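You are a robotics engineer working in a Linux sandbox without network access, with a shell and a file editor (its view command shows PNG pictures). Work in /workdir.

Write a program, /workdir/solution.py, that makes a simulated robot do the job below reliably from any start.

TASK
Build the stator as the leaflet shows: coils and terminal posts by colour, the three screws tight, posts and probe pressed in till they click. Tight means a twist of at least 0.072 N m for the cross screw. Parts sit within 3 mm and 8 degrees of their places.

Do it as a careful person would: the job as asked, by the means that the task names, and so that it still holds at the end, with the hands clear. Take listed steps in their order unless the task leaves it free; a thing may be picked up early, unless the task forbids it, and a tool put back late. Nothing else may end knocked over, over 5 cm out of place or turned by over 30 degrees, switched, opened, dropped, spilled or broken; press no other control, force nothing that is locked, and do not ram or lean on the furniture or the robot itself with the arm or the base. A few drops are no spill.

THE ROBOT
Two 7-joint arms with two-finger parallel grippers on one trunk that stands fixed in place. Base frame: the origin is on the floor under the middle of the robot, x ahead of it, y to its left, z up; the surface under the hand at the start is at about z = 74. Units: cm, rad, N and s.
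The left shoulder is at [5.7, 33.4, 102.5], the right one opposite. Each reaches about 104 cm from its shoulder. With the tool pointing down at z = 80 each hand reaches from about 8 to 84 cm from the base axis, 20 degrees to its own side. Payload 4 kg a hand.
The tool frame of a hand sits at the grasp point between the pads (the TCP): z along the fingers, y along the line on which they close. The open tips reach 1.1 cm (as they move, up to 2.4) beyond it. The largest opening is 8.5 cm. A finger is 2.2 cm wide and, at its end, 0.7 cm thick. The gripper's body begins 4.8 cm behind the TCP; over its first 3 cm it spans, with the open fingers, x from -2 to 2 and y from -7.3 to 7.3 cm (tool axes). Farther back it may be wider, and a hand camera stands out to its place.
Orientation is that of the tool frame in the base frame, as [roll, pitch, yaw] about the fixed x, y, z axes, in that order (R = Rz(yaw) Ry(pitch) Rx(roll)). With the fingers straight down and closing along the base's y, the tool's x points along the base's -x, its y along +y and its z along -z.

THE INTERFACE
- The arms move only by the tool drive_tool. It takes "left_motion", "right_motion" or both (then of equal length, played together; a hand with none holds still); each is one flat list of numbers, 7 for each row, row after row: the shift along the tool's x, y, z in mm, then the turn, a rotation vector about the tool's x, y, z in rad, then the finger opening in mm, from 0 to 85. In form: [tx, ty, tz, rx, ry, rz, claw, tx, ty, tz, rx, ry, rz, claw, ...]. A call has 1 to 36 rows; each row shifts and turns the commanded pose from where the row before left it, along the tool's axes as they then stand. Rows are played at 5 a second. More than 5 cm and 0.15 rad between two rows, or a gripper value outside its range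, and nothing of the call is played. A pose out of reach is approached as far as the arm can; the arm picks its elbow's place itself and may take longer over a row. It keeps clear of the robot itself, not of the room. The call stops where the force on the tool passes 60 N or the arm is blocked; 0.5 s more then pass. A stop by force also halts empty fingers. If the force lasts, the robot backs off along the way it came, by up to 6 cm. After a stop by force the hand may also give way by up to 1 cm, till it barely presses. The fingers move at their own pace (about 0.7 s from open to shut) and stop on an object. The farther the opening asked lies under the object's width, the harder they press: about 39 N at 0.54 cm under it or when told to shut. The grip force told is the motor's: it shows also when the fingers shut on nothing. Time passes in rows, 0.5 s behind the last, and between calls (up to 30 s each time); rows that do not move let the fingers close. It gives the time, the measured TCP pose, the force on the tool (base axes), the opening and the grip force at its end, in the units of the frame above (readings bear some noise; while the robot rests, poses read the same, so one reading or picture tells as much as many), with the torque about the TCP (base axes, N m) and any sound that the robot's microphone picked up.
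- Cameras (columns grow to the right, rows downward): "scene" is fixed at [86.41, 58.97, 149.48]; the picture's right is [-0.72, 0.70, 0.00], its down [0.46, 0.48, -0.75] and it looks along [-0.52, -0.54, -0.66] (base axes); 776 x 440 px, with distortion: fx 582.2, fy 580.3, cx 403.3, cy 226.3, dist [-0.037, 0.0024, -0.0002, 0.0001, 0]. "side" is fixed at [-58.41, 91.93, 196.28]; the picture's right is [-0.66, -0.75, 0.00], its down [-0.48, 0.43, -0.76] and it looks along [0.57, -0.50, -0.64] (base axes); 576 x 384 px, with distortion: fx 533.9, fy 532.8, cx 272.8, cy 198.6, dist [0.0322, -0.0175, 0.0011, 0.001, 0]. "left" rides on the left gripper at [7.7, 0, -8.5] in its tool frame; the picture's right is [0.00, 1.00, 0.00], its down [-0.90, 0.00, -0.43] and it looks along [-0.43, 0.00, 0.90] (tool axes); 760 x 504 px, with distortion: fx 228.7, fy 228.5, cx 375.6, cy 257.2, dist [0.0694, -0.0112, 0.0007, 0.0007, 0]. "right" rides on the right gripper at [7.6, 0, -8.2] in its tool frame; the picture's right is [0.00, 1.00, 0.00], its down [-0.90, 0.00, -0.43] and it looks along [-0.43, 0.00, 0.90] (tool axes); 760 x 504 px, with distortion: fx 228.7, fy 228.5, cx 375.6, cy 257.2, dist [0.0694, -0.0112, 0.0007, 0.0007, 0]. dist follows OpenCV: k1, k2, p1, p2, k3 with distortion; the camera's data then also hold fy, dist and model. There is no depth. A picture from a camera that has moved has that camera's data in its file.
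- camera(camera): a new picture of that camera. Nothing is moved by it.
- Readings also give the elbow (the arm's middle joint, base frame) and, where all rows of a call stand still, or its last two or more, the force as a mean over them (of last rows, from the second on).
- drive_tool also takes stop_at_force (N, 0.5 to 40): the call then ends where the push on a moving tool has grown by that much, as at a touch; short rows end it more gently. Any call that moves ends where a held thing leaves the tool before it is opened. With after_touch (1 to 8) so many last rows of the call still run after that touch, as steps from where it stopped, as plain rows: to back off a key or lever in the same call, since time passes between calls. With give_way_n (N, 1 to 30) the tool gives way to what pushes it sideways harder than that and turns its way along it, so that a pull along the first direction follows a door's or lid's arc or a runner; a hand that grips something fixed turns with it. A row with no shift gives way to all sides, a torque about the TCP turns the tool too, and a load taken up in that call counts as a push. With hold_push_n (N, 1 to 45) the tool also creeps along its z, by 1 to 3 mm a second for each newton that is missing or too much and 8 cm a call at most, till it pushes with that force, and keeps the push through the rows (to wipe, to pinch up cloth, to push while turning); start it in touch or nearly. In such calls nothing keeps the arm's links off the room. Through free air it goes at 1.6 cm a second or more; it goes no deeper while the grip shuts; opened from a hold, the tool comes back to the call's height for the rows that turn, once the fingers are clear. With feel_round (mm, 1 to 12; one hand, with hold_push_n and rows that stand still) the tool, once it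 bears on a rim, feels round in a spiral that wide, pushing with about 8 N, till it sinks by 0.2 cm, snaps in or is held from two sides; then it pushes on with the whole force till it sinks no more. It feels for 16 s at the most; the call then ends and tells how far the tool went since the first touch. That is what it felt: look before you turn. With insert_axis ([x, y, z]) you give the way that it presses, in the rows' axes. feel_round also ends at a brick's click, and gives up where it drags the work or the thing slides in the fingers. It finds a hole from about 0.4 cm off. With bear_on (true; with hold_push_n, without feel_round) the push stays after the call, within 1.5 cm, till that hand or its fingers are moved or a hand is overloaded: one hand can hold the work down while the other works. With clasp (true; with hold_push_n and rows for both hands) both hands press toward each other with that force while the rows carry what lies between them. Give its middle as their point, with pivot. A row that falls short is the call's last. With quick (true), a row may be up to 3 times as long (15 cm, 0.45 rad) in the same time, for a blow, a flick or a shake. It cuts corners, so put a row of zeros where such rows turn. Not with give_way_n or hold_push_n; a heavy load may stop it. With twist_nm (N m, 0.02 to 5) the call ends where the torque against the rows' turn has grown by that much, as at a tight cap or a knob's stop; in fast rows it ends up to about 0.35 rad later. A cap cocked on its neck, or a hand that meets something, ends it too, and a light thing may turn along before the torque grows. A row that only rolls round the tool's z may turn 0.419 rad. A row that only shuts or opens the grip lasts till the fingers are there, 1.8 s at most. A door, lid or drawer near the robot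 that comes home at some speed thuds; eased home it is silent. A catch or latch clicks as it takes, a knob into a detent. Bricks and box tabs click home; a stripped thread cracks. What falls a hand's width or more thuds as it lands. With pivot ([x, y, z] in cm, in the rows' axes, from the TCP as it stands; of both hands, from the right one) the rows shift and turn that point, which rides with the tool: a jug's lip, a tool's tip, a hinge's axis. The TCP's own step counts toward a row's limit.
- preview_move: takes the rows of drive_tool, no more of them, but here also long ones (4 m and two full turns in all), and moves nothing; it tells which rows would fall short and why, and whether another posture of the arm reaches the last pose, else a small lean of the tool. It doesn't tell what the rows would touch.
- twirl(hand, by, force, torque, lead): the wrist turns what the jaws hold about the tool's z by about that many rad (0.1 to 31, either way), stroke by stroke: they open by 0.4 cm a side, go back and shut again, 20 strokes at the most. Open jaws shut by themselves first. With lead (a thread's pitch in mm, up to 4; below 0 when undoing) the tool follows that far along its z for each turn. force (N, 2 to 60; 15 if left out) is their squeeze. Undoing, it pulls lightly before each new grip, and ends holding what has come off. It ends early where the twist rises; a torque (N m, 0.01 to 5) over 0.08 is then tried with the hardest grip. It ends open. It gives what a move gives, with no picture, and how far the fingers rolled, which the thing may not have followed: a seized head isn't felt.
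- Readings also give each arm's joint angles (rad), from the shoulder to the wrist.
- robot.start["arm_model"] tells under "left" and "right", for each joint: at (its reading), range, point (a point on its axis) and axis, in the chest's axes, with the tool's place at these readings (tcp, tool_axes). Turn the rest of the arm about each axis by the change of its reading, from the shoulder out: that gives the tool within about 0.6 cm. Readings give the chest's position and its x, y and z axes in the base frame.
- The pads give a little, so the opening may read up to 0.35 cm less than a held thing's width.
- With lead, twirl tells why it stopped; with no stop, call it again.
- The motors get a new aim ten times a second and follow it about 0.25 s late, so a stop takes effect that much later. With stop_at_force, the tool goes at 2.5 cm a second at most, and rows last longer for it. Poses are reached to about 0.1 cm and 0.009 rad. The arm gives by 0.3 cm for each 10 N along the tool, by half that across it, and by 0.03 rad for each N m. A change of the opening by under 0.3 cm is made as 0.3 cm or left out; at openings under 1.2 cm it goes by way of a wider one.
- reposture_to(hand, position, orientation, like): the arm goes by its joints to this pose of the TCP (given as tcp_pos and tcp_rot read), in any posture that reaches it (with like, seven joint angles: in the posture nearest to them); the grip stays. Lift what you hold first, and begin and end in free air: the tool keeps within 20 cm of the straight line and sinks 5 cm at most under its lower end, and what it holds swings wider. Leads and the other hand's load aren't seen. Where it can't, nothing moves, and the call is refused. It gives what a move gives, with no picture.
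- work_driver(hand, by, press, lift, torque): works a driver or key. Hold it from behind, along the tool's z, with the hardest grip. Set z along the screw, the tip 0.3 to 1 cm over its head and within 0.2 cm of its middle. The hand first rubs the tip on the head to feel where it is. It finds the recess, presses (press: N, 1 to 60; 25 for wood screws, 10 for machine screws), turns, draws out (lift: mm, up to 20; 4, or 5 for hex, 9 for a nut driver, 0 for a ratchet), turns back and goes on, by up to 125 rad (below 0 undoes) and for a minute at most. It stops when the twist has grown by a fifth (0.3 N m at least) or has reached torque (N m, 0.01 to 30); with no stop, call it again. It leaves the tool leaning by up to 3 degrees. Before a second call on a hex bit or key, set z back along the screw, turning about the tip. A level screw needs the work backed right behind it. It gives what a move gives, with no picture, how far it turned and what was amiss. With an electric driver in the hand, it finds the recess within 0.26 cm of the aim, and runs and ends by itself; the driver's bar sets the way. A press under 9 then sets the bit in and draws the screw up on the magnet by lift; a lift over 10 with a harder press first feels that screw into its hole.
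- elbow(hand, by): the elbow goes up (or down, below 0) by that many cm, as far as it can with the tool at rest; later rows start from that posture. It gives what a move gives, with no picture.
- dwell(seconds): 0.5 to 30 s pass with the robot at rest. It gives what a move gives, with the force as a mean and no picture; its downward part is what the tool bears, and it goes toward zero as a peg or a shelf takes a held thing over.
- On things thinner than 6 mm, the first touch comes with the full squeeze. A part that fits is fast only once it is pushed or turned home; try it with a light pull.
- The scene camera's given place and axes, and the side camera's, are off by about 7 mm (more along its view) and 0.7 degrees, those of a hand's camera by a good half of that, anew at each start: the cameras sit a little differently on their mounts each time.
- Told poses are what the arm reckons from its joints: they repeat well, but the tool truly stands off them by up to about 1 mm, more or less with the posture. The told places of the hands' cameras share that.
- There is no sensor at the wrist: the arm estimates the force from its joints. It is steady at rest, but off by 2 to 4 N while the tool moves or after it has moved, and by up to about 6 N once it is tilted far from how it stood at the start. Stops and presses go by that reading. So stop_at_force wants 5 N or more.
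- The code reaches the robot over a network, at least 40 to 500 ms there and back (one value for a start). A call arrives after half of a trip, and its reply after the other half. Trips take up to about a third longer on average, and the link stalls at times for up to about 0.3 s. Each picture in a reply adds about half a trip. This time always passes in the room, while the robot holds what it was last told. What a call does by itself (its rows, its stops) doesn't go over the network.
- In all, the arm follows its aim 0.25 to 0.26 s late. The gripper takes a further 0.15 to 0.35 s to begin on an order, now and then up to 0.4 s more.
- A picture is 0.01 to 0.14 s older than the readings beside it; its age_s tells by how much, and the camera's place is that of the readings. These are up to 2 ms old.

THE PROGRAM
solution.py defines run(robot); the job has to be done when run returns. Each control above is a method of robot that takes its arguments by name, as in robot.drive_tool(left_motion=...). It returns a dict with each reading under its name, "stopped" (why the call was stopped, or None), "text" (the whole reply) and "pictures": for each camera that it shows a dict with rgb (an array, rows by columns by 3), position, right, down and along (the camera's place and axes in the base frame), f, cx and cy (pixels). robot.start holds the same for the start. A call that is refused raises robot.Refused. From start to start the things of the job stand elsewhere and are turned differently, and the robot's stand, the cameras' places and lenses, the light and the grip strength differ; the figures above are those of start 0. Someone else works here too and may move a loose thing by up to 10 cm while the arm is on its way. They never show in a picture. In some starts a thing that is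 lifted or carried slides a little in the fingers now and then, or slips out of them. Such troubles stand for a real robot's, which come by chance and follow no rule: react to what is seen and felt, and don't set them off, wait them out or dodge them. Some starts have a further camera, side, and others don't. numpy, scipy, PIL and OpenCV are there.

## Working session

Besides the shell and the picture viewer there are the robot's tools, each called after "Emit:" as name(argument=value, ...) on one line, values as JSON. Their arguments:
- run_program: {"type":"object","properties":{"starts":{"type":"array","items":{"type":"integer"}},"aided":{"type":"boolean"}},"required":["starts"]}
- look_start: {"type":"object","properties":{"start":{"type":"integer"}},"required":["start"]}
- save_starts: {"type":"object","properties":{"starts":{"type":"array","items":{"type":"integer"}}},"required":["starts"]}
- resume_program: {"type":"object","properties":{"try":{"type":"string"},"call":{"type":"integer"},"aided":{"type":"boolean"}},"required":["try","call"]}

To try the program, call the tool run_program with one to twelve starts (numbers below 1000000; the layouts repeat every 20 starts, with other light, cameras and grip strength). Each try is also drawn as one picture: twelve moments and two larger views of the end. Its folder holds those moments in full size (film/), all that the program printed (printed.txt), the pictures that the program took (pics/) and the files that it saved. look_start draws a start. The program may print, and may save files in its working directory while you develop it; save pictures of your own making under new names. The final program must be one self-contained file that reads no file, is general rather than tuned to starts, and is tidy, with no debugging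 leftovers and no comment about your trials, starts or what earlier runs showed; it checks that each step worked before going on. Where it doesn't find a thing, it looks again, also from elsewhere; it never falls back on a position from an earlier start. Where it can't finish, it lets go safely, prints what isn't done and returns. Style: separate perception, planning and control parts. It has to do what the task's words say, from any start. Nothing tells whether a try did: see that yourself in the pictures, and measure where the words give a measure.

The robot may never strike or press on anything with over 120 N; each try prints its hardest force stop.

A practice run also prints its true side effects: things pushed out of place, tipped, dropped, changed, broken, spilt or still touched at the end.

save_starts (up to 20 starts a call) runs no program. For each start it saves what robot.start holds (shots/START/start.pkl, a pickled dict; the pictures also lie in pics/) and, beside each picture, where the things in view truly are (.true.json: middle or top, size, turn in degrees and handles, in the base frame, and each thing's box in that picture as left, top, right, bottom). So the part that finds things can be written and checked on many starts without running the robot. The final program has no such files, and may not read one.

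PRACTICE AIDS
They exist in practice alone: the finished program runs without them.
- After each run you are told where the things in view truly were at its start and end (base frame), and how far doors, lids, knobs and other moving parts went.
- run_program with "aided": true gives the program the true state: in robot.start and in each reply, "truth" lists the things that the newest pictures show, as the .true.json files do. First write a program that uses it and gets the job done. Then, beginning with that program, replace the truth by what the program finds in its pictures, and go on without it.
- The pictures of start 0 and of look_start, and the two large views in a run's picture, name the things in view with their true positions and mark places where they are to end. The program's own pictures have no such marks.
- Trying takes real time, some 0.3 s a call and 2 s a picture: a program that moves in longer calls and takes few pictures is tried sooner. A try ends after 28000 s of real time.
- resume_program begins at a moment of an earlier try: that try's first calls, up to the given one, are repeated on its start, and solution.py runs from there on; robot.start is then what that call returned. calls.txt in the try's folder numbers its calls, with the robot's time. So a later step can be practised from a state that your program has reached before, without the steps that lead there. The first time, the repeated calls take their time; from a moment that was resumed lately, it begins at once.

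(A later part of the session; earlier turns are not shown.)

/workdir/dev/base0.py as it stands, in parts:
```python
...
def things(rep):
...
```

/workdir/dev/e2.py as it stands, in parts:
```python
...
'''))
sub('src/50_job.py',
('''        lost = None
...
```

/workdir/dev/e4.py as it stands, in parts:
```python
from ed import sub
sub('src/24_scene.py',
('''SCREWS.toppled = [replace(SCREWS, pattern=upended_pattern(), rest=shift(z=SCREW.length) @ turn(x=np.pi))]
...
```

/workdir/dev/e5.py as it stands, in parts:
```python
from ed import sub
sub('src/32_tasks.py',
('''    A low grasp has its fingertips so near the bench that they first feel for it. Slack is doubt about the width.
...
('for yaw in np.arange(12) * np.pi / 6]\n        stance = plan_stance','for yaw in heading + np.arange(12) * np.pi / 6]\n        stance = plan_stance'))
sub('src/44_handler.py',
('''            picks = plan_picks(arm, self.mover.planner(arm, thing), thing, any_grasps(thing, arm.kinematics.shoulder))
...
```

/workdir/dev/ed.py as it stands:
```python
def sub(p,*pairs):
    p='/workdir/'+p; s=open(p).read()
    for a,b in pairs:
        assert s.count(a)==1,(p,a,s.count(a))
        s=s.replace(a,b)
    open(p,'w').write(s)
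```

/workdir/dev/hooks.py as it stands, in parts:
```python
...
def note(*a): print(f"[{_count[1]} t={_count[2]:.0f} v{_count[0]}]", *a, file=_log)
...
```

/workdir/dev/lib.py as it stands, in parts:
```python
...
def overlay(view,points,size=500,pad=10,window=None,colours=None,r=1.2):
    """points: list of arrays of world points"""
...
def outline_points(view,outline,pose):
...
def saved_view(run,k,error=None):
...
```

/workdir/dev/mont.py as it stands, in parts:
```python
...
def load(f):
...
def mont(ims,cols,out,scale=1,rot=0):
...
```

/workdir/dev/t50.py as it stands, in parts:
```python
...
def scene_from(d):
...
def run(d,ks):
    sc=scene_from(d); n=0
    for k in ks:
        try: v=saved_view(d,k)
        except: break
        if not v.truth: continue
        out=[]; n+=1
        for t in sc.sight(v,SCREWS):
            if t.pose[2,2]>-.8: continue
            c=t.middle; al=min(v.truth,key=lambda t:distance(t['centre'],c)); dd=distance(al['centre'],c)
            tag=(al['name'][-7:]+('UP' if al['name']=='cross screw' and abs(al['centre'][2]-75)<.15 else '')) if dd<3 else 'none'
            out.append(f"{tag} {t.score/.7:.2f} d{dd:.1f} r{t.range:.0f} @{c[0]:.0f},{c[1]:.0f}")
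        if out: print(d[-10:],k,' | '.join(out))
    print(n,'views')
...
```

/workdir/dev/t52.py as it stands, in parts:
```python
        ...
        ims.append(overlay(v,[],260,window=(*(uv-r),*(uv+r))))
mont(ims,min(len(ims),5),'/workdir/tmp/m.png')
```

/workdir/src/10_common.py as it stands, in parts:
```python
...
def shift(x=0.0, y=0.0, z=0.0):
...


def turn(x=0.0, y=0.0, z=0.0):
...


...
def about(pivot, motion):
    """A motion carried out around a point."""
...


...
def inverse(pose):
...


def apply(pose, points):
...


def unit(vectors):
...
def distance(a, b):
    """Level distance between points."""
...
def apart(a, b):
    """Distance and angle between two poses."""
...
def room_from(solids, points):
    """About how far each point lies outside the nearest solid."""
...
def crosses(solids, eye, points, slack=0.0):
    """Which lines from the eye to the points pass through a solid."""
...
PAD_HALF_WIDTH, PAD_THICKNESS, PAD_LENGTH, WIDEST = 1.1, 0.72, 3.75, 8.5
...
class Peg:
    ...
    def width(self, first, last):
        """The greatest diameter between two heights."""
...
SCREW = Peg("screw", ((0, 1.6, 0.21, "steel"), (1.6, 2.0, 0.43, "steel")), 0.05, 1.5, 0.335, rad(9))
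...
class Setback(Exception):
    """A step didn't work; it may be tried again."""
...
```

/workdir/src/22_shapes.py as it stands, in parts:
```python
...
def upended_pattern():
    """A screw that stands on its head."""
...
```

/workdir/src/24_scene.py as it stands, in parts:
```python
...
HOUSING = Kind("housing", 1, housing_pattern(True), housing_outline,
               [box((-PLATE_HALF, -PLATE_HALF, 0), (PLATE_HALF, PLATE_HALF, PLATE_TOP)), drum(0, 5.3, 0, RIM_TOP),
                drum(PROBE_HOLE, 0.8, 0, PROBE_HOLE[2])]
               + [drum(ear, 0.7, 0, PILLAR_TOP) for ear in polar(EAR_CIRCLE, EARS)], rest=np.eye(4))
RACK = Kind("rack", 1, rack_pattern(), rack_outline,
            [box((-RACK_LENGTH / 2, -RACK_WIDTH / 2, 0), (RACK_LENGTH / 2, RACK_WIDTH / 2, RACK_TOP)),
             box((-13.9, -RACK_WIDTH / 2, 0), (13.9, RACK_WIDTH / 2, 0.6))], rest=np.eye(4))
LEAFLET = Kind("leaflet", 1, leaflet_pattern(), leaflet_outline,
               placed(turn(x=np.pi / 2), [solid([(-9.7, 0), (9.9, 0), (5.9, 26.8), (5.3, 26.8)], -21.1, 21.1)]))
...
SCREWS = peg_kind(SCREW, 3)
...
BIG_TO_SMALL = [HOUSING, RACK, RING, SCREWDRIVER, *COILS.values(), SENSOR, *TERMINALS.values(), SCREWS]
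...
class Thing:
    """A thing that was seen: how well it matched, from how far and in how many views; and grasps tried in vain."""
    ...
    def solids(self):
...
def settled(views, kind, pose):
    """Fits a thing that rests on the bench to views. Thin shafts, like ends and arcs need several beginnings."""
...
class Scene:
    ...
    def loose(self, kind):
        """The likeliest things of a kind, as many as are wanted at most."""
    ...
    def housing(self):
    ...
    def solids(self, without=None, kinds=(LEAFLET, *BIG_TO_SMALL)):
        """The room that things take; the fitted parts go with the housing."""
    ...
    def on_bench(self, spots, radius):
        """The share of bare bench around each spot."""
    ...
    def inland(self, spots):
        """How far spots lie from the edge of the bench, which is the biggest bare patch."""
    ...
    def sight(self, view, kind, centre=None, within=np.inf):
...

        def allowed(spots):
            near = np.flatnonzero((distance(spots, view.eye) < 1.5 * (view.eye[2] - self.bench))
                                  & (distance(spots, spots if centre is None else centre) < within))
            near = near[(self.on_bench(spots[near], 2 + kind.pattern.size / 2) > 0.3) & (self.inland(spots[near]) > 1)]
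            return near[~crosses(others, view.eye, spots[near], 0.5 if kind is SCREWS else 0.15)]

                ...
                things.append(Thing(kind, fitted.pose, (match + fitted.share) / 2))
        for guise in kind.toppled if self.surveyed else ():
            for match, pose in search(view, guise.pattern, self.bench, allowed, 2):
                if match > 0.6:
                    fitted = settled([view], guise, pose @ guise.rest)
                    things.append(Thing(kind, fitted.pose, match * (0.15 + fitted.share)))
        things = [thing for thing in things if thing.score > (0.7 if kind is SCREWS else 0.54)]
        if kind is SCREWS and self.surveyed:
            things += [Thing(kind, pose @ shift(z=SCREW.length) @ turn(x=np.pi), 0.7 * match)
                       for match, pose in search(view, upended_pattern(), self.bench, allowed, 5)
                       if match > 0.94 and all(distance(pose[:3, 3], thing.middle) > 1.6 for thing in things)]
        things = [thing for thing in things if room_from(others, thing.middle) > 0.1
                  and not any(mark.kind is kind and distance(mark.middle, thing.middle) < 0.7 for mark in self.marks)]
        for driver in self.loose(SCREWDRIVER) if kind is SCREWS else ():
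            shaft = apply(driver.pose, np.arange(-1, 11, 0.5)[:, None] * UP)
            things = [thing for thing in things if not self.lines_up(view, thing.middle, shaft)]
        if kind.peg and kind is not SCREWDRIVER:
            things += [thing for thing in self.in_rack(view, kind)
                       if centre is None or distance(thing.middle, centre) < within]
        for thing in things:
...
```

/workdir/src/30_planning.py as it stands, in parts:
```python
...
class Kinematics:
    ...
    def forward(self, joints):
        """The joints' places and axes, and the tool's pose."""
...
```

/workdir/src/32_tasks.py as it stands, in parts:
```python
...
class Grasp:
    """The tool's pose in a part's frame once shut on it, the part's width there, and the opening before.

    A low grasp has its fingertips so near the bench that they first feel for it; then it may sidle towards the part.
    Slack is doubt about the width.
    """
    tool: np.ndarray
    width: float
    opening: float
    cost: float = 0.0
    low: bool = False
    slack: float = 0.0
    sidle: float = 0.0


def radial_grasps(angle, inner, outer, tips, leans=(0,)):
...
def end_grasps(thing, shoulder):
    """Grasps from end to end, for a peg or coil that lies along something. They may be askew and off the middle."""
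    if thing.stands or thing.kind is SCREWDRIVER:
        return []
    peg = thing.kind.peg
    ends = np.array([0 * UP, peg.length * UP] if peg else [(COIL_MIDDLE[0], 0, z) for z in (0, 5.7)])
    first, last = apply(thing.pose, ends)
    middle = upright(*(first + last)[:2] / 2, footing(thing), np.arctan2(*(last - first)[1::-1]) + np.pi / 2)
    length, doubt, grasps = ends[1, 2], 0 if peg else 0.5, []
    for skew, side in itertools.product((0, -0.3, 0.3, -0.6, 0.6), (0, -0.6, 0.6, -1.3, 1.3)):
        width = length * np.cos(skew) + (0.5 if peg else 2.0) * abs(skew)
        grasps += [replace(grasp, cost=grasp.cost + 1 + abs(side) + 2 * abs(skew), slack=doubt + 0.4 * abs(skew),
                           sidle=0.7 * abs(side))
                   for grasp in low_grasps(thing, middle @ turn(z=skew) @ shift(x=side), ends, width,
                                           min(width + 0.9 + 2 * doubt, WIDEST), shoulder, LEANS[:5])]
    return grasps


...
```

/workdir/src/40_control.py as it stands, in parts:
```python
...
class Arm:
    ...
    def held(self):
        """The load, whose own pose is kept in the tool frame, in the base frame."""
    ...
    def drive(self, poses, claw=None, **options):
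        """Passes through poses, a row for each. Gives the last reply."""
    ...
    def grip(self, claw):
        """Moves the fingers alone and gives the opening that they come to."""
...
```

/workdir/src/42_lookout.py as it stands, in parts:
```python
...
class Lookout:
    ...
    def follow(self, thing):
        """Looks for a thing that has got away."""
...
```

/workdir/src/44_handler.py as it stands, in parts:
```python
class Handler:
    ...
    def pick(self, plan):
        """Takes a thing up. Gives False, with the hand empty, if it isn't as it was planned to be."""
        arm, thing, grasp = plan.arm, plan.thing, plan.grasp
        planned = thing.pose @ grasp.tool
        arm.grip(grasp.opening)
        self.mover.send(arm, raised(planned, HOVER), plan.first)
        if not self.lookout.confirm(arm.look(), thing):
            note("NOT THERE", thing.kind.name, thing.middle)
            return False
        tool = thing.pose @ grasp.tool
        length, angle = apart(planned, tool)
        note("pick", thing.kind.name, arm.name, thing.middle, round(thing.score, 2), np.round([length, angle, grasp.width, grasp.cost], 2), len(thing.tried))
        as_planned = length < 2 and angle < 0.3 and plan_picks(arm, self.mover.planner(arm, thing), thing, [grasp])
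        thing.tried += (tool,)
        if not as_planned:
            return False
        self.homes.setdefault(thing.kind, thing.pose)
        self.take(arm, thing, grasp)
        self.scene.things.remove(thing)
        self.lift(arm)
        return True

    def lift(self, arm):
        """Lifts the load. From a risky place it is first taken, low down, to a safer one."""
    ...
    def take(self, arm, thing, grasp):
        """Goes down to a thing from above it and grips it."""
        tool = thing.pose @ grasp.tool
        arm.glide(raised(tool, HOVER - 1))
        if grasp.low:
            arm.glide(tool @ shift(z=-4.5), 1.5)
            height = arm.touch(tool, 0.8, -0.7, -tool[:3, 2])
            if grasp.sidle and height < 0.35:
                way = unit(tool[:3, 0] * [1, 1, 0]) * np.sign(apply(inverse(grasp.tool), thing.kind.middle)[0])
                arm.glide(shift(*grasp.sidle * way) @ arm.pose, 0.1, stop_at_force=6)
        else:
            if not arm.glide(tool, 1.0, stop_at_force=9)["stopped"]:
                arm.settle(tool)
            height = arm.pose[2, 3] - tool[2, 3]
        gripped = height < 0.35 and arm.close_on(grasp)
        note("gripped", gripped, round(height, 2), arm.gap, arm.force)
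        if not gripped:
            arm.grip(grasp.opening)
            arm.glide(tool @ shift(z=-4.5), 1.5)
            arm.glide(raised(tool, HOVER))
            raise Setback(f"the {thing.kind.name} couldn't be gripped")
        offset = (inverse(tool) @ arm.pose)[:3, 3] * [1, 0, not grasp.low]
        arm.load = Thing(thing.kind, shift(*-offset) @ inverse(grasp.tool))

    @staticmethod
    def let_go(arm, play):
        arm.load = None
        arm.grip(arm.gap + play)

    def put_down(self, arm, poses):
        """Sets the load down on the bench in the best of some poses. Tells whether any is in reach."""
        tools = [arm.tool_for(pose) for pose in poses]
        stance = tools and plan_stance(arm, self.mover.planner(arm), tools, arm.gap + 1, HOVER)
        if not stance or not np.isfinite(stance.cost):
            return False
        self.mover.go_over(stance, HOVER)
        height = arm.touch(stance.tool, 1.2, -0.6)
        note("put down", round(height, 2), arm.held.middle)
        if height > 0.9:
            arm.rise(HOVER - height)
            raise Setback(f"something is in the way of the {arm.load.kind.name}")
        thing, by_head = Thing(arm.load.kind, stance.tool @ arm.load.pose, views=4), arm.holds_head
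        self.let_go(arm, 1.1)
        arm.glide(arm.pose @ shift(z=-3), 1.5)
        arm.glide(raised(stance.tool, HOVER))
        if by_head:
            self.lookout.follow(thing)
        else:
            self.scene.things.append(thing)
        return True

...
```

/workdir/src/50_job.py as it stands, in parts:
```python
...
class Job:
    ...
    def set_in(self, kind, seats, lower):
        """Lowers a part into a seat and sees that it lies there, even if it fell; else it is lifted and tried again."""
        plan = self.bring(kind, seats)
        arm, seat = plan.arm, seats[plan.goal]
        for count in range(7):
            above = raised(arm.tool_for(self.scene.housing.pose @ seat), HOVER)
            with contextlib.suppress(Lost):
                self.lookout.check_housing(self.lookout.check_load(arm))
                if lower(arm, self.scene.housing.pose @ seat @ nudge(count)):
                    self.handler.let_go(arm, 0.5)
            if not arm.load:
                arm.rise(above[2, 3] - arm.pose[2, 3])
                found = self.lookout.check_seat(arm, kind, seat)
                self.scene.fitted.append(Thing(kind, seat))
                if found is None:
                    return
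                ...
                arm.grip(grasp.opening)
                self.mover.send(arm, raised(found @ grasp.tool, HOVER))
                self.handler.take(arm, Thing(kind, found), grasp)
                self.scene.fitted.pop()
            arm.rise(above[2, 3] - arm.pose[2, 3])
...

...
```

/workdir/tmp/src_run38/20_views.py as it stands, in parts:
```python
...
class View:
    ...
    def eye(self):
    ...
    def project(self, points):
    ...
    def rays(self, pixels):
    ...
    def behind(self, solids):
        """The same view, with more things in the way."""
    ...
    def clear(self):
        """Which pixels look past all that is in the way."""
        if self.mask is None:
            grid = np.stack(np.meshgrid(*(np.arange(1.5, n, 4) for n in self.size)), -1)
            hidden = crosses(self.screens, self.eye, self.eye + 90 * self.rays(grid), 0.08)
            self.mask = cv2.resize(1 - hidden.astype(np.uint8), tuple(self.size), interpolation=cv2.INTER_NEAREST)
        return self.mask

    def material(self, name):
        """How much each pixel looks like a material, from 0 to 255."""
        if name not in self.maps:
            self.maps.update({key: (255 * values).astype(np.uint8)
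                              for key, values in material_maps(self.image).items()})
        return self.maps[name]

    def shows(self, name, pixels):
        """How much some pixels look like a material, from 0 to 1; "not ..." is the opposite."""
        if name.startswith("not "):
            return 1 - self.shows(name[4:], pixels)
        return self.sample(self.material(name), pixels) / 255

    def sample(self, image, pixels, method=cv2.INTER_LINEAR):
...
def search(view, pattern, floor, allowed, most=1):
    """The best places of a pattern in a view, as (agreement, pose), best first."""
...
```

```bash
cd /workdir/dev && cat > /tmp/e.py <<'EOF'
from ed import sub
sub('src/20_views.py',
('''        if self.mask is None:
            grid = np.stack(np.meshgrid(*(np.arange(1.5, n, 4) for n in self.size)), -1)
            hidden = crosses(self.screens, self.eye, self.eye + 90 * self.rays(grid), 0.08)
            self.mask = cv2.resize(1 - hidden.astype(np.uint8), tuple(self.size), interpolation=cv2.INTER_NEAREST)
        return self.mask
''','''        if self.mask is None:
            self.mask = 1 - self.covered(self.screens, 4, 0.08)
        return self.mask

    def covered(self, solids, stride, slack):
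        """Which pixels show some solids."""
        pixels = np.stack(np.meshgrid(*(np.arange((stride - 1) / 2, n, stride) for n in self.size)), -1)
        hit = crosses(solids, self.eye, self.eye + 90 * self.rays(pixels), slack)
        return cv2.resize(hit.astype(np.uint8), tuple(self.size), interpolation=cv2.INTER_NEAREST)

    def against(self, solids):
        """The same view, with some solids passing for bench."""
        view, covered = self.behind(solids), self.covered(solids, 2, 0.1) > 0
        bench, steel = self.material("bench"), self.material("steel")
        view.mask = self.clear
        view.maps = {**self.maps, "bench": np.where(covered, 255, bench),
                     "steel": np.where(covered, np.minimum(steel, 110), steel)}
        return view
'''))
sub('src/24_scene.py',
('''        def allowed(spots):
''','''        def allowed(spots, slack=0.5 if kind is SCREWS else 0.15):
'''),
('''spots[near], 0.5 if kind is SCREWS else 0.15)]''','''spots[near], slack)]'''),
('''            things += [Thing(kind, pose @ shift(z=SCREW.length) @ turn(x=np.pi), 0.7 * match)
                       for match, pose in search(view, upended_pattern(), self.bench, allowed, 5)
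                       if match > 0.94 and all(distance(pose[:3, 3], thing.middle) > 1.6 for thing in things)]
''','''            for odd in self.screws_by_walls(view, allowed) + self.upended_screws(view, allowed):
                things += [odd] * all(distance(odd.middle, thing.middle) > 1.6 for thing in things)
'''),
('''    @staticmethod
    def lines_up(''','''    def screws_by_walls(self, view, allowed):
        """Screws that lie against housing, rack or leaflet, with bare bench on one side only."""
        walls = [thing.solids[0] for kind in (HOUSING, RACK, LEAFLET) for thing in self.loose(kind)]
        view = view.against(walls)

        def beside(spots):
            near = allowed(spots, 0.05)
            return near[room_from(walls, spots[near]) < 1.5]

        fits = [settled([view], SCREWS, pose @ SCREWS.rest)
                for match, pose in search(view, SCREWS.pattern, self.bench, beside, 2) if match > 0.89]
        return [Thing(SCREWS, found.pose, 0.4 + 0.4 * found.share) for found in fits if found.share > 0.5]

    def upended_screws(self, view, allowed):
        return [Thing(SCREWS, pose @ shift(z=SCREW.length) @ turn(x=np.pi), 0.7 * match)
                for match, pose in search(view, upended_pattern(), self.bench, allowed, 5) if match > 0.94]

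    @staticmethod
    def lines_up('''))
sub('src/32_tasks.py',
('''    Slack is doubt about the width.
''','''    Slack is doubt about the width. For a lengthwise grasp it doesn't matter which end is which.
'''),
('''    sidle: float = 0.0
''','''    sidle: float = 0.0
    lengthwise: bool = False
'''),
('''                           sidle=0.7 * abs(side))''','''                           sidle=0.7 * abs(side), lengthwise=True)'''),
('''min(width + 0.9 + 2 * doubt, WIDEST)''','''min(width + 1.3 + doubt, WIDEST)'''))
sub('src/44_handler.py',
('''        tool = thing.pose @ grasp.tool
        length, angle = apart(planned, tool)
''','''        if grasp.lengthwise and apart(planned, thing.pose @ grasp.tool)[1] > np.pi / 2:
            thing.pose = about(thing.middle, turn(z=np.pi)) @ thing.pose
        tool = thing.pose @ grasp.tool
        length, angle = apart(planned, tool)
'''),
('''        if height > 0.9:
            arm.rise''','''        if height > 2.2:
            arm.rise'''),
('''        if by_head:
            self.lookout.follow(thing)''','''        if by_head or height > 0.9:
            self.lookout.follow(thing)'''))
EOF
PYTHONPATH=. python /tmp/e.py; python -c "import numpy; print(numpy.__version__, numpy.where([True],255,numpy.array([1],numpy.uint8)).dtype)"
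cat > t54.py <<'EOF'
from t50 import *
def run(d,ks):
    sc=scene_from(d); n=0; t0=time.time()
    for k in ks:
        try: v=saved_view(d,k)
        except: break
        if not v.truth: continue
        hs=[t for t in v.truth if 'housing' in t['name']]
        if hs and distance(hs[0]['centre'],sc.housing.middle)>.6: continue
        out=[]; n+=1
        others=sc.solids(kinds=BIG_TO_SMALL[:-1]+[LEAFLET])
        def allowed(spots,slack):
            near = np.flatnonzero((distance(spots, v.eye) < 1.5 * (v.eye[2] - sc.bench)))
            near = near[(sc.on_bench(spots[near], 2 + SCREWS.pattern.size / 2) > 0.3) & (sc.inland(spots[near]) > 1)]
            return near[~crosses(others, v.eye, spots[near], slack)]
        for t in sc.screws_by_walls(v,allowed):
            c=t.middle; al=min(v.truth,key=lambda t:distance(t['centre'],c)); dd=distance(al['centre'],c)
            tag=al['name'][-7:] if dd<3 else 'none'
            out.append(f"{tag} {t.score:.2f} d{dd:.1f} r{np.linalg.norm(c-v.eye):.0f} @{c[0]:.1f},{c[1]:.1f}")
        if out: print(d[-10:],k,' | '.join(out),flush=True)
    print(d,n,'views',round((time.time()-t0)/max(n,1),2),flush=True)
for a in sys.argv[1:]:
    run('/workdir/runs/'+a,range(15,50))
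EOF
(OMP_NUM_THREADS=1 python t54.py 040_start4 040_start14 040_start9 040_start11 038_start20 038_start21 > /tmp/a.txt &  OMP_NUM_THREADS=1 python t54.py 038_start22 038_start23 038_start24 038_start25 038_start26 038_start27 > /tmp/b.txt; wait); cat /tmp/a.txt /tmp/b.txt
```

```text
2.3.5 uint8
040_start4 17 s screw 0.61 d0.2 r21 @64.6,27.1
040_start4 20 s screw 0.68 d0.2 r21 @45.6,-14.9
040_start4 21 s screw 0.66 d0.4 r20 @45.9,-15.1
040_start4 22 s screw 0.70 d0.4 r20 @45.8,-15.0
/workdir/runs/040_start4 15 views 0.48
40_start14 15 none 0.66 d9.7 r26 @48.9,-46.1
40_start14 19 none 0.64 d6.1 r23 @63.1,-16.5
40_start14 21 s screw 0.69 d0.1 r21 @42.5,-10.6 | none 0.66 d8.3 r26 @30.9,-13.1
40_start14 22 s screw 0.61 d0.3 r20 @42.3,-10.5
40_start14 23 s screw 0.60 d0.1 r20 @42.5,-10.7
/workdir/runs/040_start14 20 views 0.46
040_start9 15 s screw 0.64 d0.1 r20 @56.3,-18.3
040_start9 16 s screw 0.65 d0.2 r43 @56.5,-18.4 | none 0.60 d8.2 r30 @35.4,0.1
/workdir/runs/040_start9 12 views 0.34
38_start22 31 none 0.64 d7.4 r34 @58.8,-5.1
38_start22 32 none 0.62 d7.3 r34 @58.8,-5.0
/workdir/runs/038_start22 35 views 0.36
38_start23 15 none 0.61 d19.1 r29 @68.3,26.2
38_start23 16 none 0.66 d6.8 r41 @68.1,-3.5
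38_start23 20 none 0.64 d4.8 r26 @34.5,-11.5
38_start23 21 none 0.67 d5.1 r26 @34.3,-11.2
38_start23 22 none 0.61 d11.1 r25 @68.4,26.3
38_start23 29 none 0.61 d6.4 r23 @68.1,-2.5
38_start23 30 none 0.61 d5.1 r27 @38.9,-1.5
38_start23 33 none 0.63 d7.9 r36 @59.7,-20.5 | none 0.66 d6.2 r40 @60.2,-26.7
38_start23 34 none 0.66 d8.0 r36 @59.6,-20.6 | none 0.64 d6.2 r40 @60.2,-26.7
38_start23 38 none 0.62 d8.0 r30 @59.7,-20.4
38_start23 42 none 0.61 d6.7 r21 @68.2,-8.0 | none 0.63 d6.8 r22 @68.1,-7.0
38_start23 45 none 0.74 d10.5 r35 @60.3,-28.2
38_start23 49 none 0.70 d5.8 r42 @68.7,-14.7 | none 0.69 d7.9 r40 @68.6,-12.5
/workdir/runs/038_start23 35 views 0.46
38_start24 25 none 0.60 d5.1 r26 @26.4,11.8
38_start24 27 none 0.63 d8.6 r38 @31.0,0.8
38_start24 33 none 0.61 d5.8 r38 @31.0,0.8 | none 0.70 d5.3 r37 @32.6,1.1
38_start24 40 none 0.65 d10.3 r35 @47.4,-9.9
38_start24 41 none 0.64 d10.5 r35 @47.5,-10.0
38_start24 43 none 0.69 d12.6 r37 @48.8,-36.4
38_start24 44 none 0.66 d10.7 r38 @49.0,-10.0
38_start24 48 none 0.63 d11.5 r34 @49.7,-10.5
/workdir/runs/038_start24 35 views 0.42
38_start25 27 none 0.71 d7.8 r30 @59.1,-5.1 | none 0.65 d8.5 r31 @48.4,2.0
38_start25 34 none 0.64 d5.0 r43 @50.4,-2.8
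38_start25 40 none 0.62 d5.0 r43 @50.5,-2.9
38_start25 49 none 0.60 d5.5 r33 @67.6,-9.9
/workdir/runs/038_start25 35 views 0.37
38_start26 26 none 0.65 d4.2 r35 @68.6,-10.0
38_start26 27 none 0.61 d4.2 r35 @68.6,-10.0
38_start26 37 none 0.67 d19.2 r30 @88.6,17.4
38_start26 38 none 0.68 d18.1 r29 @87.5,17.4
38_start26 40 none 0.64 d4.1 r36 @68.5,-9.8
38_start26 42 none 0.62 d4.1 r29 @69.3,-10.4
38_start26 43 none 0.61 d4.9 r29 @73.1,14.4
/workdir/runs/038_start26 35 views 0.35
38_start27 20 none 0.65 d5.2 r25 @46.7,2.2
38_start27 21 none 0.68 d5.1 r26 @46.9,2.1
38_start27 27 none 0.61 d4.4 r35 @59.3,-10.5
38_start27 46 none 0.61 d4.5 r33 @59.5,-10.7
38_start27 49 none 0.62 d6.4 r26 @53.8,-0.6
/workdir/runs/038_start27 35 views 0.33Traceback (most recent call last):
  File "/workdir/dev/t54.py", line 23, in <module>
    run('/workdir/runs/'+a,range(15,50))
    ~~~^^^^^^^^^^^^^^^^^^^^^^^^^^^^^^^^^
  File "/workdir/dev/t54.py", line 3, in run
    sc=scene_from(d); n=0; t0=time.time()
  File "/workdir/dev/t50.py", line 12, in scene_from
    for k,v in enumerate(vs): w=saved_view(d,14 if k<4 else 11); v.mount=saved_view(d,next(j for j in range(15,33) if saved_view(d,j).arm==v.arm)).mount
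                                                                                      ~~~~^^^^^^^^^^^^^^^^^^^^^^^^^^^^^^^^^^^^^^^^^^^^^^^^^^^^^^^
  File "/workdir/dev/t50.py", line 12, in <genexpr>
    for k,v in enumerate(vs): w=saved_view(d,14 if k<4 else 11); v.mount=saved_view(d,next(j for j in range(15,33) if saved_view(d,j).arm==v.arm)).mount
                                                                                                                      ~~~~~~~~~~^^^^^
  File "/workdir/dev/lib.py", line 38, in saved_view
    d=ld(f'{run_dir(run)}/v{k:03d}.pkl');pic=dict(d['pic']);pic['rgb']=cv2.imdecode(pic['rgb'],1)
  File "/workdir/dev/lib.py", line 7, in ld
    def ld(f): return pickle.load(open(f,'rb'))
                                  ~~~~^^^^^^^^
FileNotFoundError: [Errno 2] No such file or directory: '/workdir/runs/040_start11/v029.pkl'
```

```bash
cd /workdir/dev && cat > t55.py <<'EOF'
from t50 import *
ims=[]
for a,ks in (('040_start4',(17,20,21,22)),('040_start14',(15,16,19,21,22,23)),('040_start9',(15,16)),('038_start22',(31,)),('038_start23',(15,20,29,30,33,42)),('038_start24',(25,40)),('038_start25',(27,)),('038_start26',(26,37,43)),('038_start27',(20,49))):
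    d='/workdir/runs/'+a; sc=scene_from(d)
    for k in ks:
        v=saved_view(d,k)
        others=sc.solids(kinds=BIG_TO_SMALL[:-1]+[LEAFLET])
        walls=[thing.solids[0] for kind in (HOUSING, RACK, LEAFLET) for thing in sc.loose(kind)]
        def allowed(spots,slack):
            near = np.flatnonzero((distance(spots, v.eye) < 1.5 * (v.eye[2] - sc.bench)))
            near = near[(sc.on_bench(spots[near], 2 + SCREWS.pattern.size / 2) > 0.3) & (sc.inland(spots[near]) > 1)]
            return near[~crosses(others, v.eye, spots[near], slack)]
        for t in sc.screws_by_walls(v,allowed):
            c=t.middle; uv=v.project(c); r=2.5*229/np.linalg.norm(c-v.eye)
            im=overlay(v,[outline_points(v,SCREWS.outline,t.pose)],200,window=(*(uv-r),*(uv+r)),r=.8)
            true=any(x['name']=='cross screw' and distance(x['centre'],c)<.6 for x in v.truth)
            im=np.array(im); cv2.putText(im,f"{'T' if true else 'F'} {room_from(walls,apply(t.pose,[(0,0,.3),(0,0,1.8)])).round(2)}",(3,15),0,.5,(255,0,0),2); ims.append(Image.fromarray(im))
mont(ims,8,'/workdir/tmp/m.png')
EOF
OMP_NUM_THREADS=1 python t55.py
```

```text
(no output)
```

View /workdir/tmp/m.png

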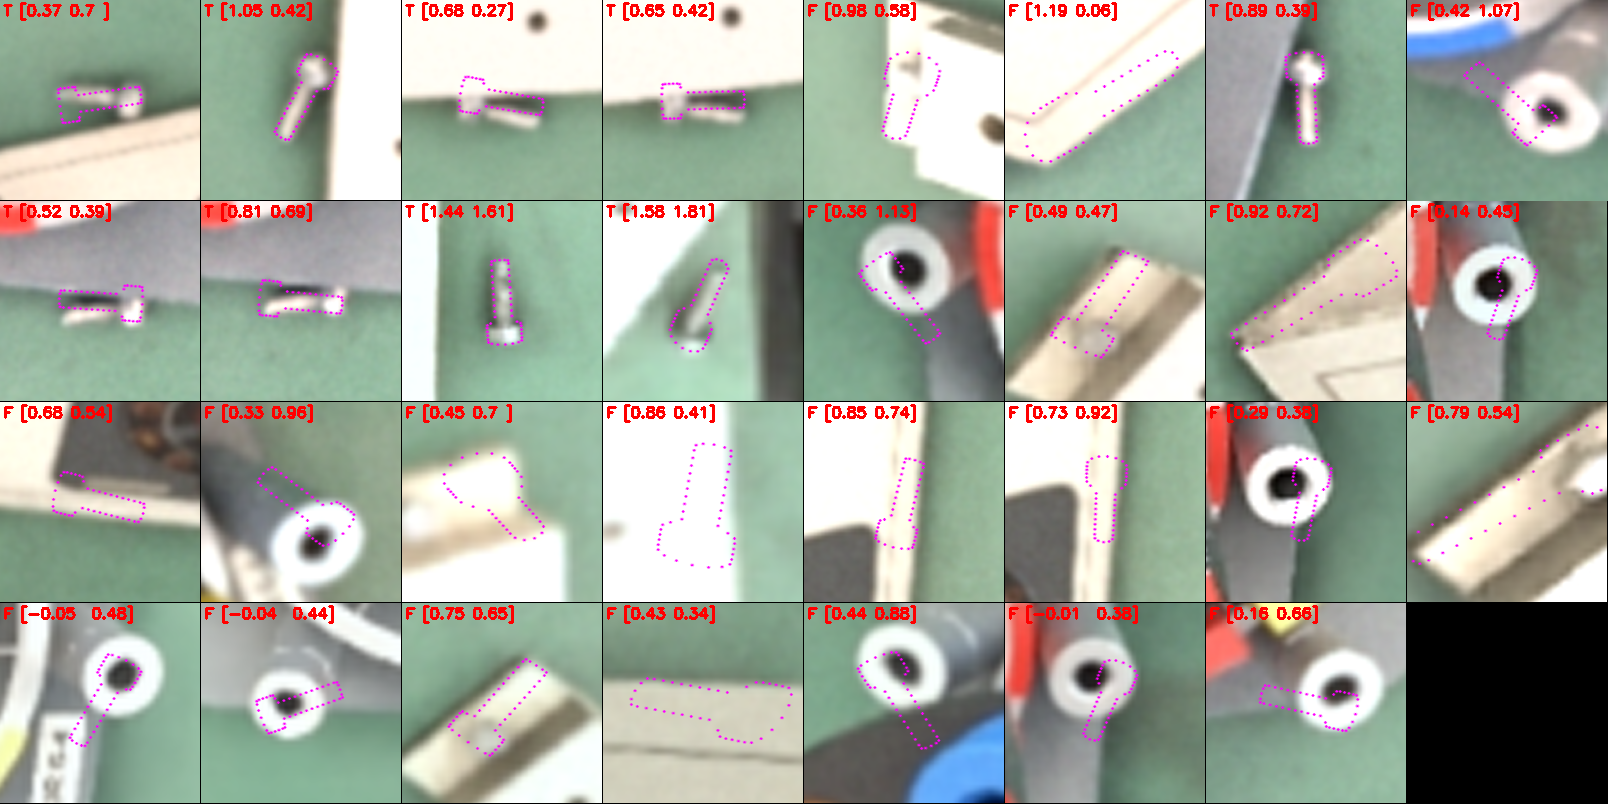

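```bash
cd /workdir/dev && cat > /tmp/e.py <<'EOF'
from ed import sub
sub('src/24_scene.py',
('''        walls = [thing.solids[0] for kind in (HOUSING, RACK, LEAFLET) for thing in self.loose(kind)]
        view = view.against(walls)

        def beside(spots):
            near = allowed(spots, 0.05)
            return near[room_from(walls, spots[near]) < 1.5]

        fits = [settled([view], SCREWS, pose @ SCREWS.rest)
                for match, pose in search(view, SCREWS.pattern, self.bench, beside, 2) if match > 0.89]
        return [Thing(SCREWS, found.pose, 0.4 + 0.4 * found.share) for found in fits if found.share > 0.5]
''','''        walls = [planes for kind in (HOUSING, RACK, LEAFLET) for thing in self.loose(kind) for planes in thing.solids]
        walled = view.against(walls)

        def beside(spots):
            near = allowed(spots, 0.05)
            return near[room_from(walls, spots[near]) < 1.5]

        def stands_out(pose):
            around = [[(x, side * y, 0.3) for x, y in ((-1.7, 0.15), (1.7, 0.15), (0, 0.9))] for side in (-1, 1)]
            return view.shows("bench", view.project(apply(pose, around))).min(1).max() > 0.5

        fits = [settled([walled], SCREWS, pose @ SCREWS.rest)
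                for match, pose in search(walled, SCREWS.pattern, self.bench, beside, 2)
                if match > 0.84 and stands_out(pose)]
        return [Thing(SCREWS, found.pose, 0.4 + 0.4 * found.share) for found in fits if found.share > 0.5]
'''))
sub('dev/t54.py',("    run('/workdir/runs/'+a,range(15,50))","    run('/workdir/runs/'+a,range(15,70))"))
EOF
PYTHONPATH=. python /tmp/e.py
(OMP_NUM_THREADS=1 python t54.py 040_start4 040_start14 040_start9 038_start20 038_start21 038_start28 038_start29 > /tmp/a.txt &  OMP_NUM_THREADS=1 python t54.py 038_start22 038_start23 038_start24 038_start25 038_start26 038_start27 > /tmp/b.txt; wait); cat /tmp/a.txt /tmp/b.txt
```

```text
040_start4 17 s screw 0.61 d0.2 r21 @64.6,27.1
040_start4 20 s screw 0.68 d0.2 r21 @45.6,-14.9
040_start4 21 s screw 0.66 d0.4 r20 @45.9,-15.1
040_start4 22 s screw 0.70 d0.4 r20 @45.8,-15.0
/workdir/runs/040_start4 15 views 0.64
40_start14 19 none 0.64 d6.1 r23 @63.1,-16.5
40_start14 21 s screw 0.69 d0.1 r21 @42.5,-10.6
40_start14 22 s screw 0.61 d0.3 r20 @42.3,-10.5
40_start14 23 s screw 0.60 d0.1 r20 @42.5,-10.7
/workdir/runs/040_start14 20 views 0.51
040_start9 15 s screw 0.64 d0.1 r20 @56.3,-18.3
040_start9 16 s screw 0.65 d0.2 r43 @56.5,-18.4
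/workdir/runs/040_start9 12 views 0.41
38_start20 64 al post 0.69 d2.0 r21 @54.3,-15.6
/workdir/runs/038_start20 55 views 0.52
38_start21 23 none 0.66 d7.4 r29 @64.5,-10.8
38_start21 24 none 0.60 d7.4 r29 @64.5,-10.4
38_start21 53 none 0.69 d18.0 r37 @64.6,-10.7
/workdir/runs/038_start21 52 views 0.46
38_start28 35 none 0.68 d6.3 r27 @54.5,-10.4
38_start28 55 s screw 0.65 d0.2 r20 @56.8,3.8
38_start28 56 none 0.68 d12.6 r27 @54.5,-10.4
38_start28 57 none 0.62 d4.5 r21 @47.5,-4.4
38_start28 58 none 0.62 d3.4 r31 @50.4,-1.9
/workdir/runs/038_start28 55 views 0.99
38_start29 30 s screw 0.71 d0.5 r25 @55.9,-18.2
38_start29 31 s screw 0.61 d0.1 r23 @56.3,-18.2
38_start29 34 s screw 0.69 d0.1 r24 @56.4,-18.3
38_start29 54 s screw 0.72 d0.3 r41 @56.3,-18.4
38_start29 55 s screw 0.71 d0.5 r40 @56.3,-18.7
38_start29 61 s screw 0.63 d0.1 r27 @56.3,-18.3
38_start29 62 s screw 0.69 d0.1 r29 @56.3,-18.3
38_start29 68 s screw 0.68 d0.2 r41 @56.4,-18.4
38_start29 69 s screw 0.65 d0.5 r40 @56.4,-18.7
/workdir/runs/038_start29 55 views 0.77
/workdir/runs/038_start22 42 views 0.49
38_start23 49 none 0.70 d5.8 r42 @68.7,-14.7
38_start23 50 none 0.61 d40.2 r62 @67.7,26.3
38_start23 51 none 0.64 d22.6 r40 @67.9,26.5
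38_start23 58 none 0.66 d4.4 r37 @33.9,-4.1
/workdir/runs/038_start23 55 views 0.57
38_start24 58 s screw 0.64 d0.2 r28 @64.5,-14.1
38_start24 69 s screw 0.63 d0.2 r20 @64.4,-13.9
/workdir/runs/038_start24 55 views 0.53
/workdir/runs/038_start25 55 views 0.44
38_start26 40 s screw 0.60 d0.3 r34 @71.2,-7.1
38_start26 57 none 0.62 d5.8 r36 @75.5,0.7
/workdir/runs/038_start26 55 views 0.44
38_start27 18 s screw 0.62 d0.3 r45 @53.2,-9.3
38_start27 67 none 0.61 d7.8 r26 @55.2,-37.3
/workdir/runs/038_start27 55 views 0.48
```

```bash
cd /workdir/dev && cat > /tmp/e.py <<'EOF'
from ed import sub
sub('src/24_scene.py',
('''            return near[room_from(walls, spots[near]) < 1.5]
''','''            return near[(room_from(walls, spots[near]) < 1.5) & (np.linalg.norm(spots[near] - view.eye, axis=1) < 33)]
'''))
sub('src/44_handler.py',
('''        """Takes a thing up. Gives False, with the hand empty, if it isn't as it was planned to be."""''',
 '''        """Takes a thing up. Gives False, with the hand empty, if it isn't as planned or isn't gripped."""'''),
('''        self.take(arm, thing, grasp)
        self.scene.things.remove(thing)
        self.lift(arm)
        return True
''','''        if not self.take(arm, thing, grasp):
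            return False
        self.scene.things.remove(thing)
        self.lift(arm)
        return True
'''),
('''        """Goes down to a thing from above it and grips it."""''','''        """Goes down to a thing from above it and grips it, or else goes up again. Tells which."""'''),
('''            raise Setback(f"the {thing.kind.name} couldn't be gripped")
''','''            return False
'''),
('''        arm.load = Thing(thing.kind, shift(*-offset) @ inverse(grasp.tool))
''','''        arm.load = Thing(thing.kind, shift(*-offset) @ inverse(grasp.tool))
        return True
'''))
sub('src/50_job.py',
('''                self.handler.take(arm, Thing(kind, found), grasp)
''','''                if not self.handler.take(arm, Thing(kind, found), grasp):
                    raise Setback(f"the {kind.name} sits badly and can't be gripped")
'''))
EOF
PYTHONPATH=. python /tmp/e.py
cat > exp/e16.py <<'EOF'

_hop, _rng = Arm.hop, []
def _dropping(self, joints, goal=None, halvings=4):
    if not _rng: _rng.append(np.random.default_rng(int(abs(self.rig.robot.start["left_tcp_pos"][0] * 1000) + self.rig.robot.start["pictures"]["left"]["f"] * 100)))
    rng = _rng[0]
    if self.load and halvings == 4 and rng.random() < 0.05:
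        part = rng.uniform(0, 0.85)
        if part > 0.15: _hop(self, self.joints + part * (joints - self.joints))
        tools = self.kinematics.forward(np.linspace(self.joints, joints, 30))[2]
        way = unit(tools[1, :3, 3] - tools[0, :3, 3]) * rng.uniform(0.3, 1.5)
        way = way * min(1, np.linalg.norm(tools[-1, :3, 3] - tools[0, :3, 3]) / 6)
        note("TEST DROP", self.load.kind.name, self.held.middle)
        self.drive([shift(*way * k) @ self.pose for k in (1, 2, 3, 4)], self.gap + 1.5)
        self.grip(self.claw)
    return _hop(self, joints, goal, halvings)
Arm.hop = _dropping
EOF
cd .. && python dev/build.py dev dev/exp/e16.py; df -h /workdir | tail -1; du -sh runs; cd dev; cat dry.py | head -60
```

```text
2965 lines
/dev/vda        252G  5.3G   76G   7% /
3.8G	runs
"""Kinematic dry run of the whole job on surveyed layouts (no pictures, no physics): dry.py layouts..."""
from fake import *
import lib
LOG=[]
def _note(*a):
    if a[0] in ('pick','SETBACK','put down','aim','SETBACK in recovery'): LOG.append(a)
lib.note=_note; lib.note_truth=lambda *a:None
class Kin(FakeRobot):
    def __init__(s,n):
        super().__init__(n); s.t=0
    def bind(s,rig): s.rig=rig; s.state={a.name:[a.pose.copy(),a.joints.copy(),a.gap] for a in rig.arms}
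    def reply(s,**k):
        r=dict(stopped=None,text='',**k)
        for n,(p,q,g) in s.state.items():
            with warnings.catch_warnings():
                warnings.simplefilter('ignore'); e=Rotation.from_matrix(p[:3,:3]).as_euler('xyz')
            r.update({n+'_tcp_pos':p[:3,3],n+'_tcp_rot':e,n+'_joint angles':q,n+'_ft_force':[0,0,0],n+'_finger_gap':g})
        return r
    def drive_tool(s,left_motion=None,right_motion=None,**o):
        n='left' if left_motion else 'right'; st=s.state[n]; arm=getattr(s.rig,n)
        for row in np.reshape(left_motion or right_motion,(-1,7)):
            assert np.linalg.norm(row[:3])<=50 and np.linalg.norm(row[3:6])<=.15
            st[0]=st[0]@shift(*row[:3]/10)@turn(*row[3:6]); q,ok=arm.kinematics.solve(st[0],st[1],8); st[1]=q[0]; s.t+=.2
            if not ok[0]: LOG.append(('SHORT',n,st[0][:3,3].round()))
        if not arm.load: st[2]=row[6]/10
        s.t+=.7
        if 'give_way_n' in o: s.rig.clicks+=1
        return s.reply()
    def reposture_to(s,hand,position,orientation,like):
        st=s.state[hand]; s.t+=1.1+2.8*np.abs(st[1]-like).max(); st[0]=frame(Rotation.from_euler('xyz',orientation).as_matrix(),position); st[1]=np.array(like); return s.reply()
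    def work_driver(s,**k): s.t+=80; r=s.reply(turned=20); r['stopped']='twist'; return r
def close_on(self,g): w=g.width; self.claw=max(w-.8,0); self.gap=self.rig.robot.state[self.name][2]=w; return True
def touch(self,tool,first,last,up=None): self.glide(tool,1.0); self.rig.robot.t+=4; return 0.0
Arm.close_on=close_on; Arm.touch=touch
class V:
    def behind(s,x): return s
Arm.look=lambda s:V()
Lookout.confirm=lambda s,v,t:True; Lookout.check_load=lambda s,a:None; lib.Job.lower_peg=staticmethod(lambda a,t,d:(a.glide(t),True)[1]); Lookout.check_housing=lambda s,v:None; Lookout.check_seat=lambda s,*a:None; Lookout.review_housing=lambda s:None
def follow(s,t): s.scene.things.append(Thing(t.kind,upright(*t.middle[:2],74,1.0)@t.kind.rest))
Lookout.follow=follow; Lookout.search=lambda *a:None
lib.bit_in_view=lambda v,p:Fit(p,1,None)
def dry(n,change=None):
    LOG.clear(); t=time.time(); r=Kin(n); job=Job(r); r.bind(job.rig); scene_of(n,job.scene)
    if change: change(job.scene)
    for a in job.rig.arms: a.grip(2.0); job.mover.park(a)
    steps=job.steps()[1:]; lib.TRIES=2
    while steps and job.attempt(*steps[0]): steps.pop(0)
    out=[]
    for a in LOG:
        if a[0]=='pick': out.append(a[1].replace(' coil','C').replace(' post','P').replace('screwdriver','DRV')[-4:].strip()+a[2][0].upper())
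        elif a[0]=='put down': out.append('(down)')
        elif a[0]=='aim': out.append(f'<{a[3]:.0f}>')
        else: out.append(str(a))
    print(n,f'sim {r.t:.0f} cpu {time.time()-t:.0f}','LEFT '+steps[0][0] if steps else 'ok',' '.join(out)[:700],flush=True)
if __name__=='__main__':
    for n in sys.argv[1:]: dry(int(n))
```

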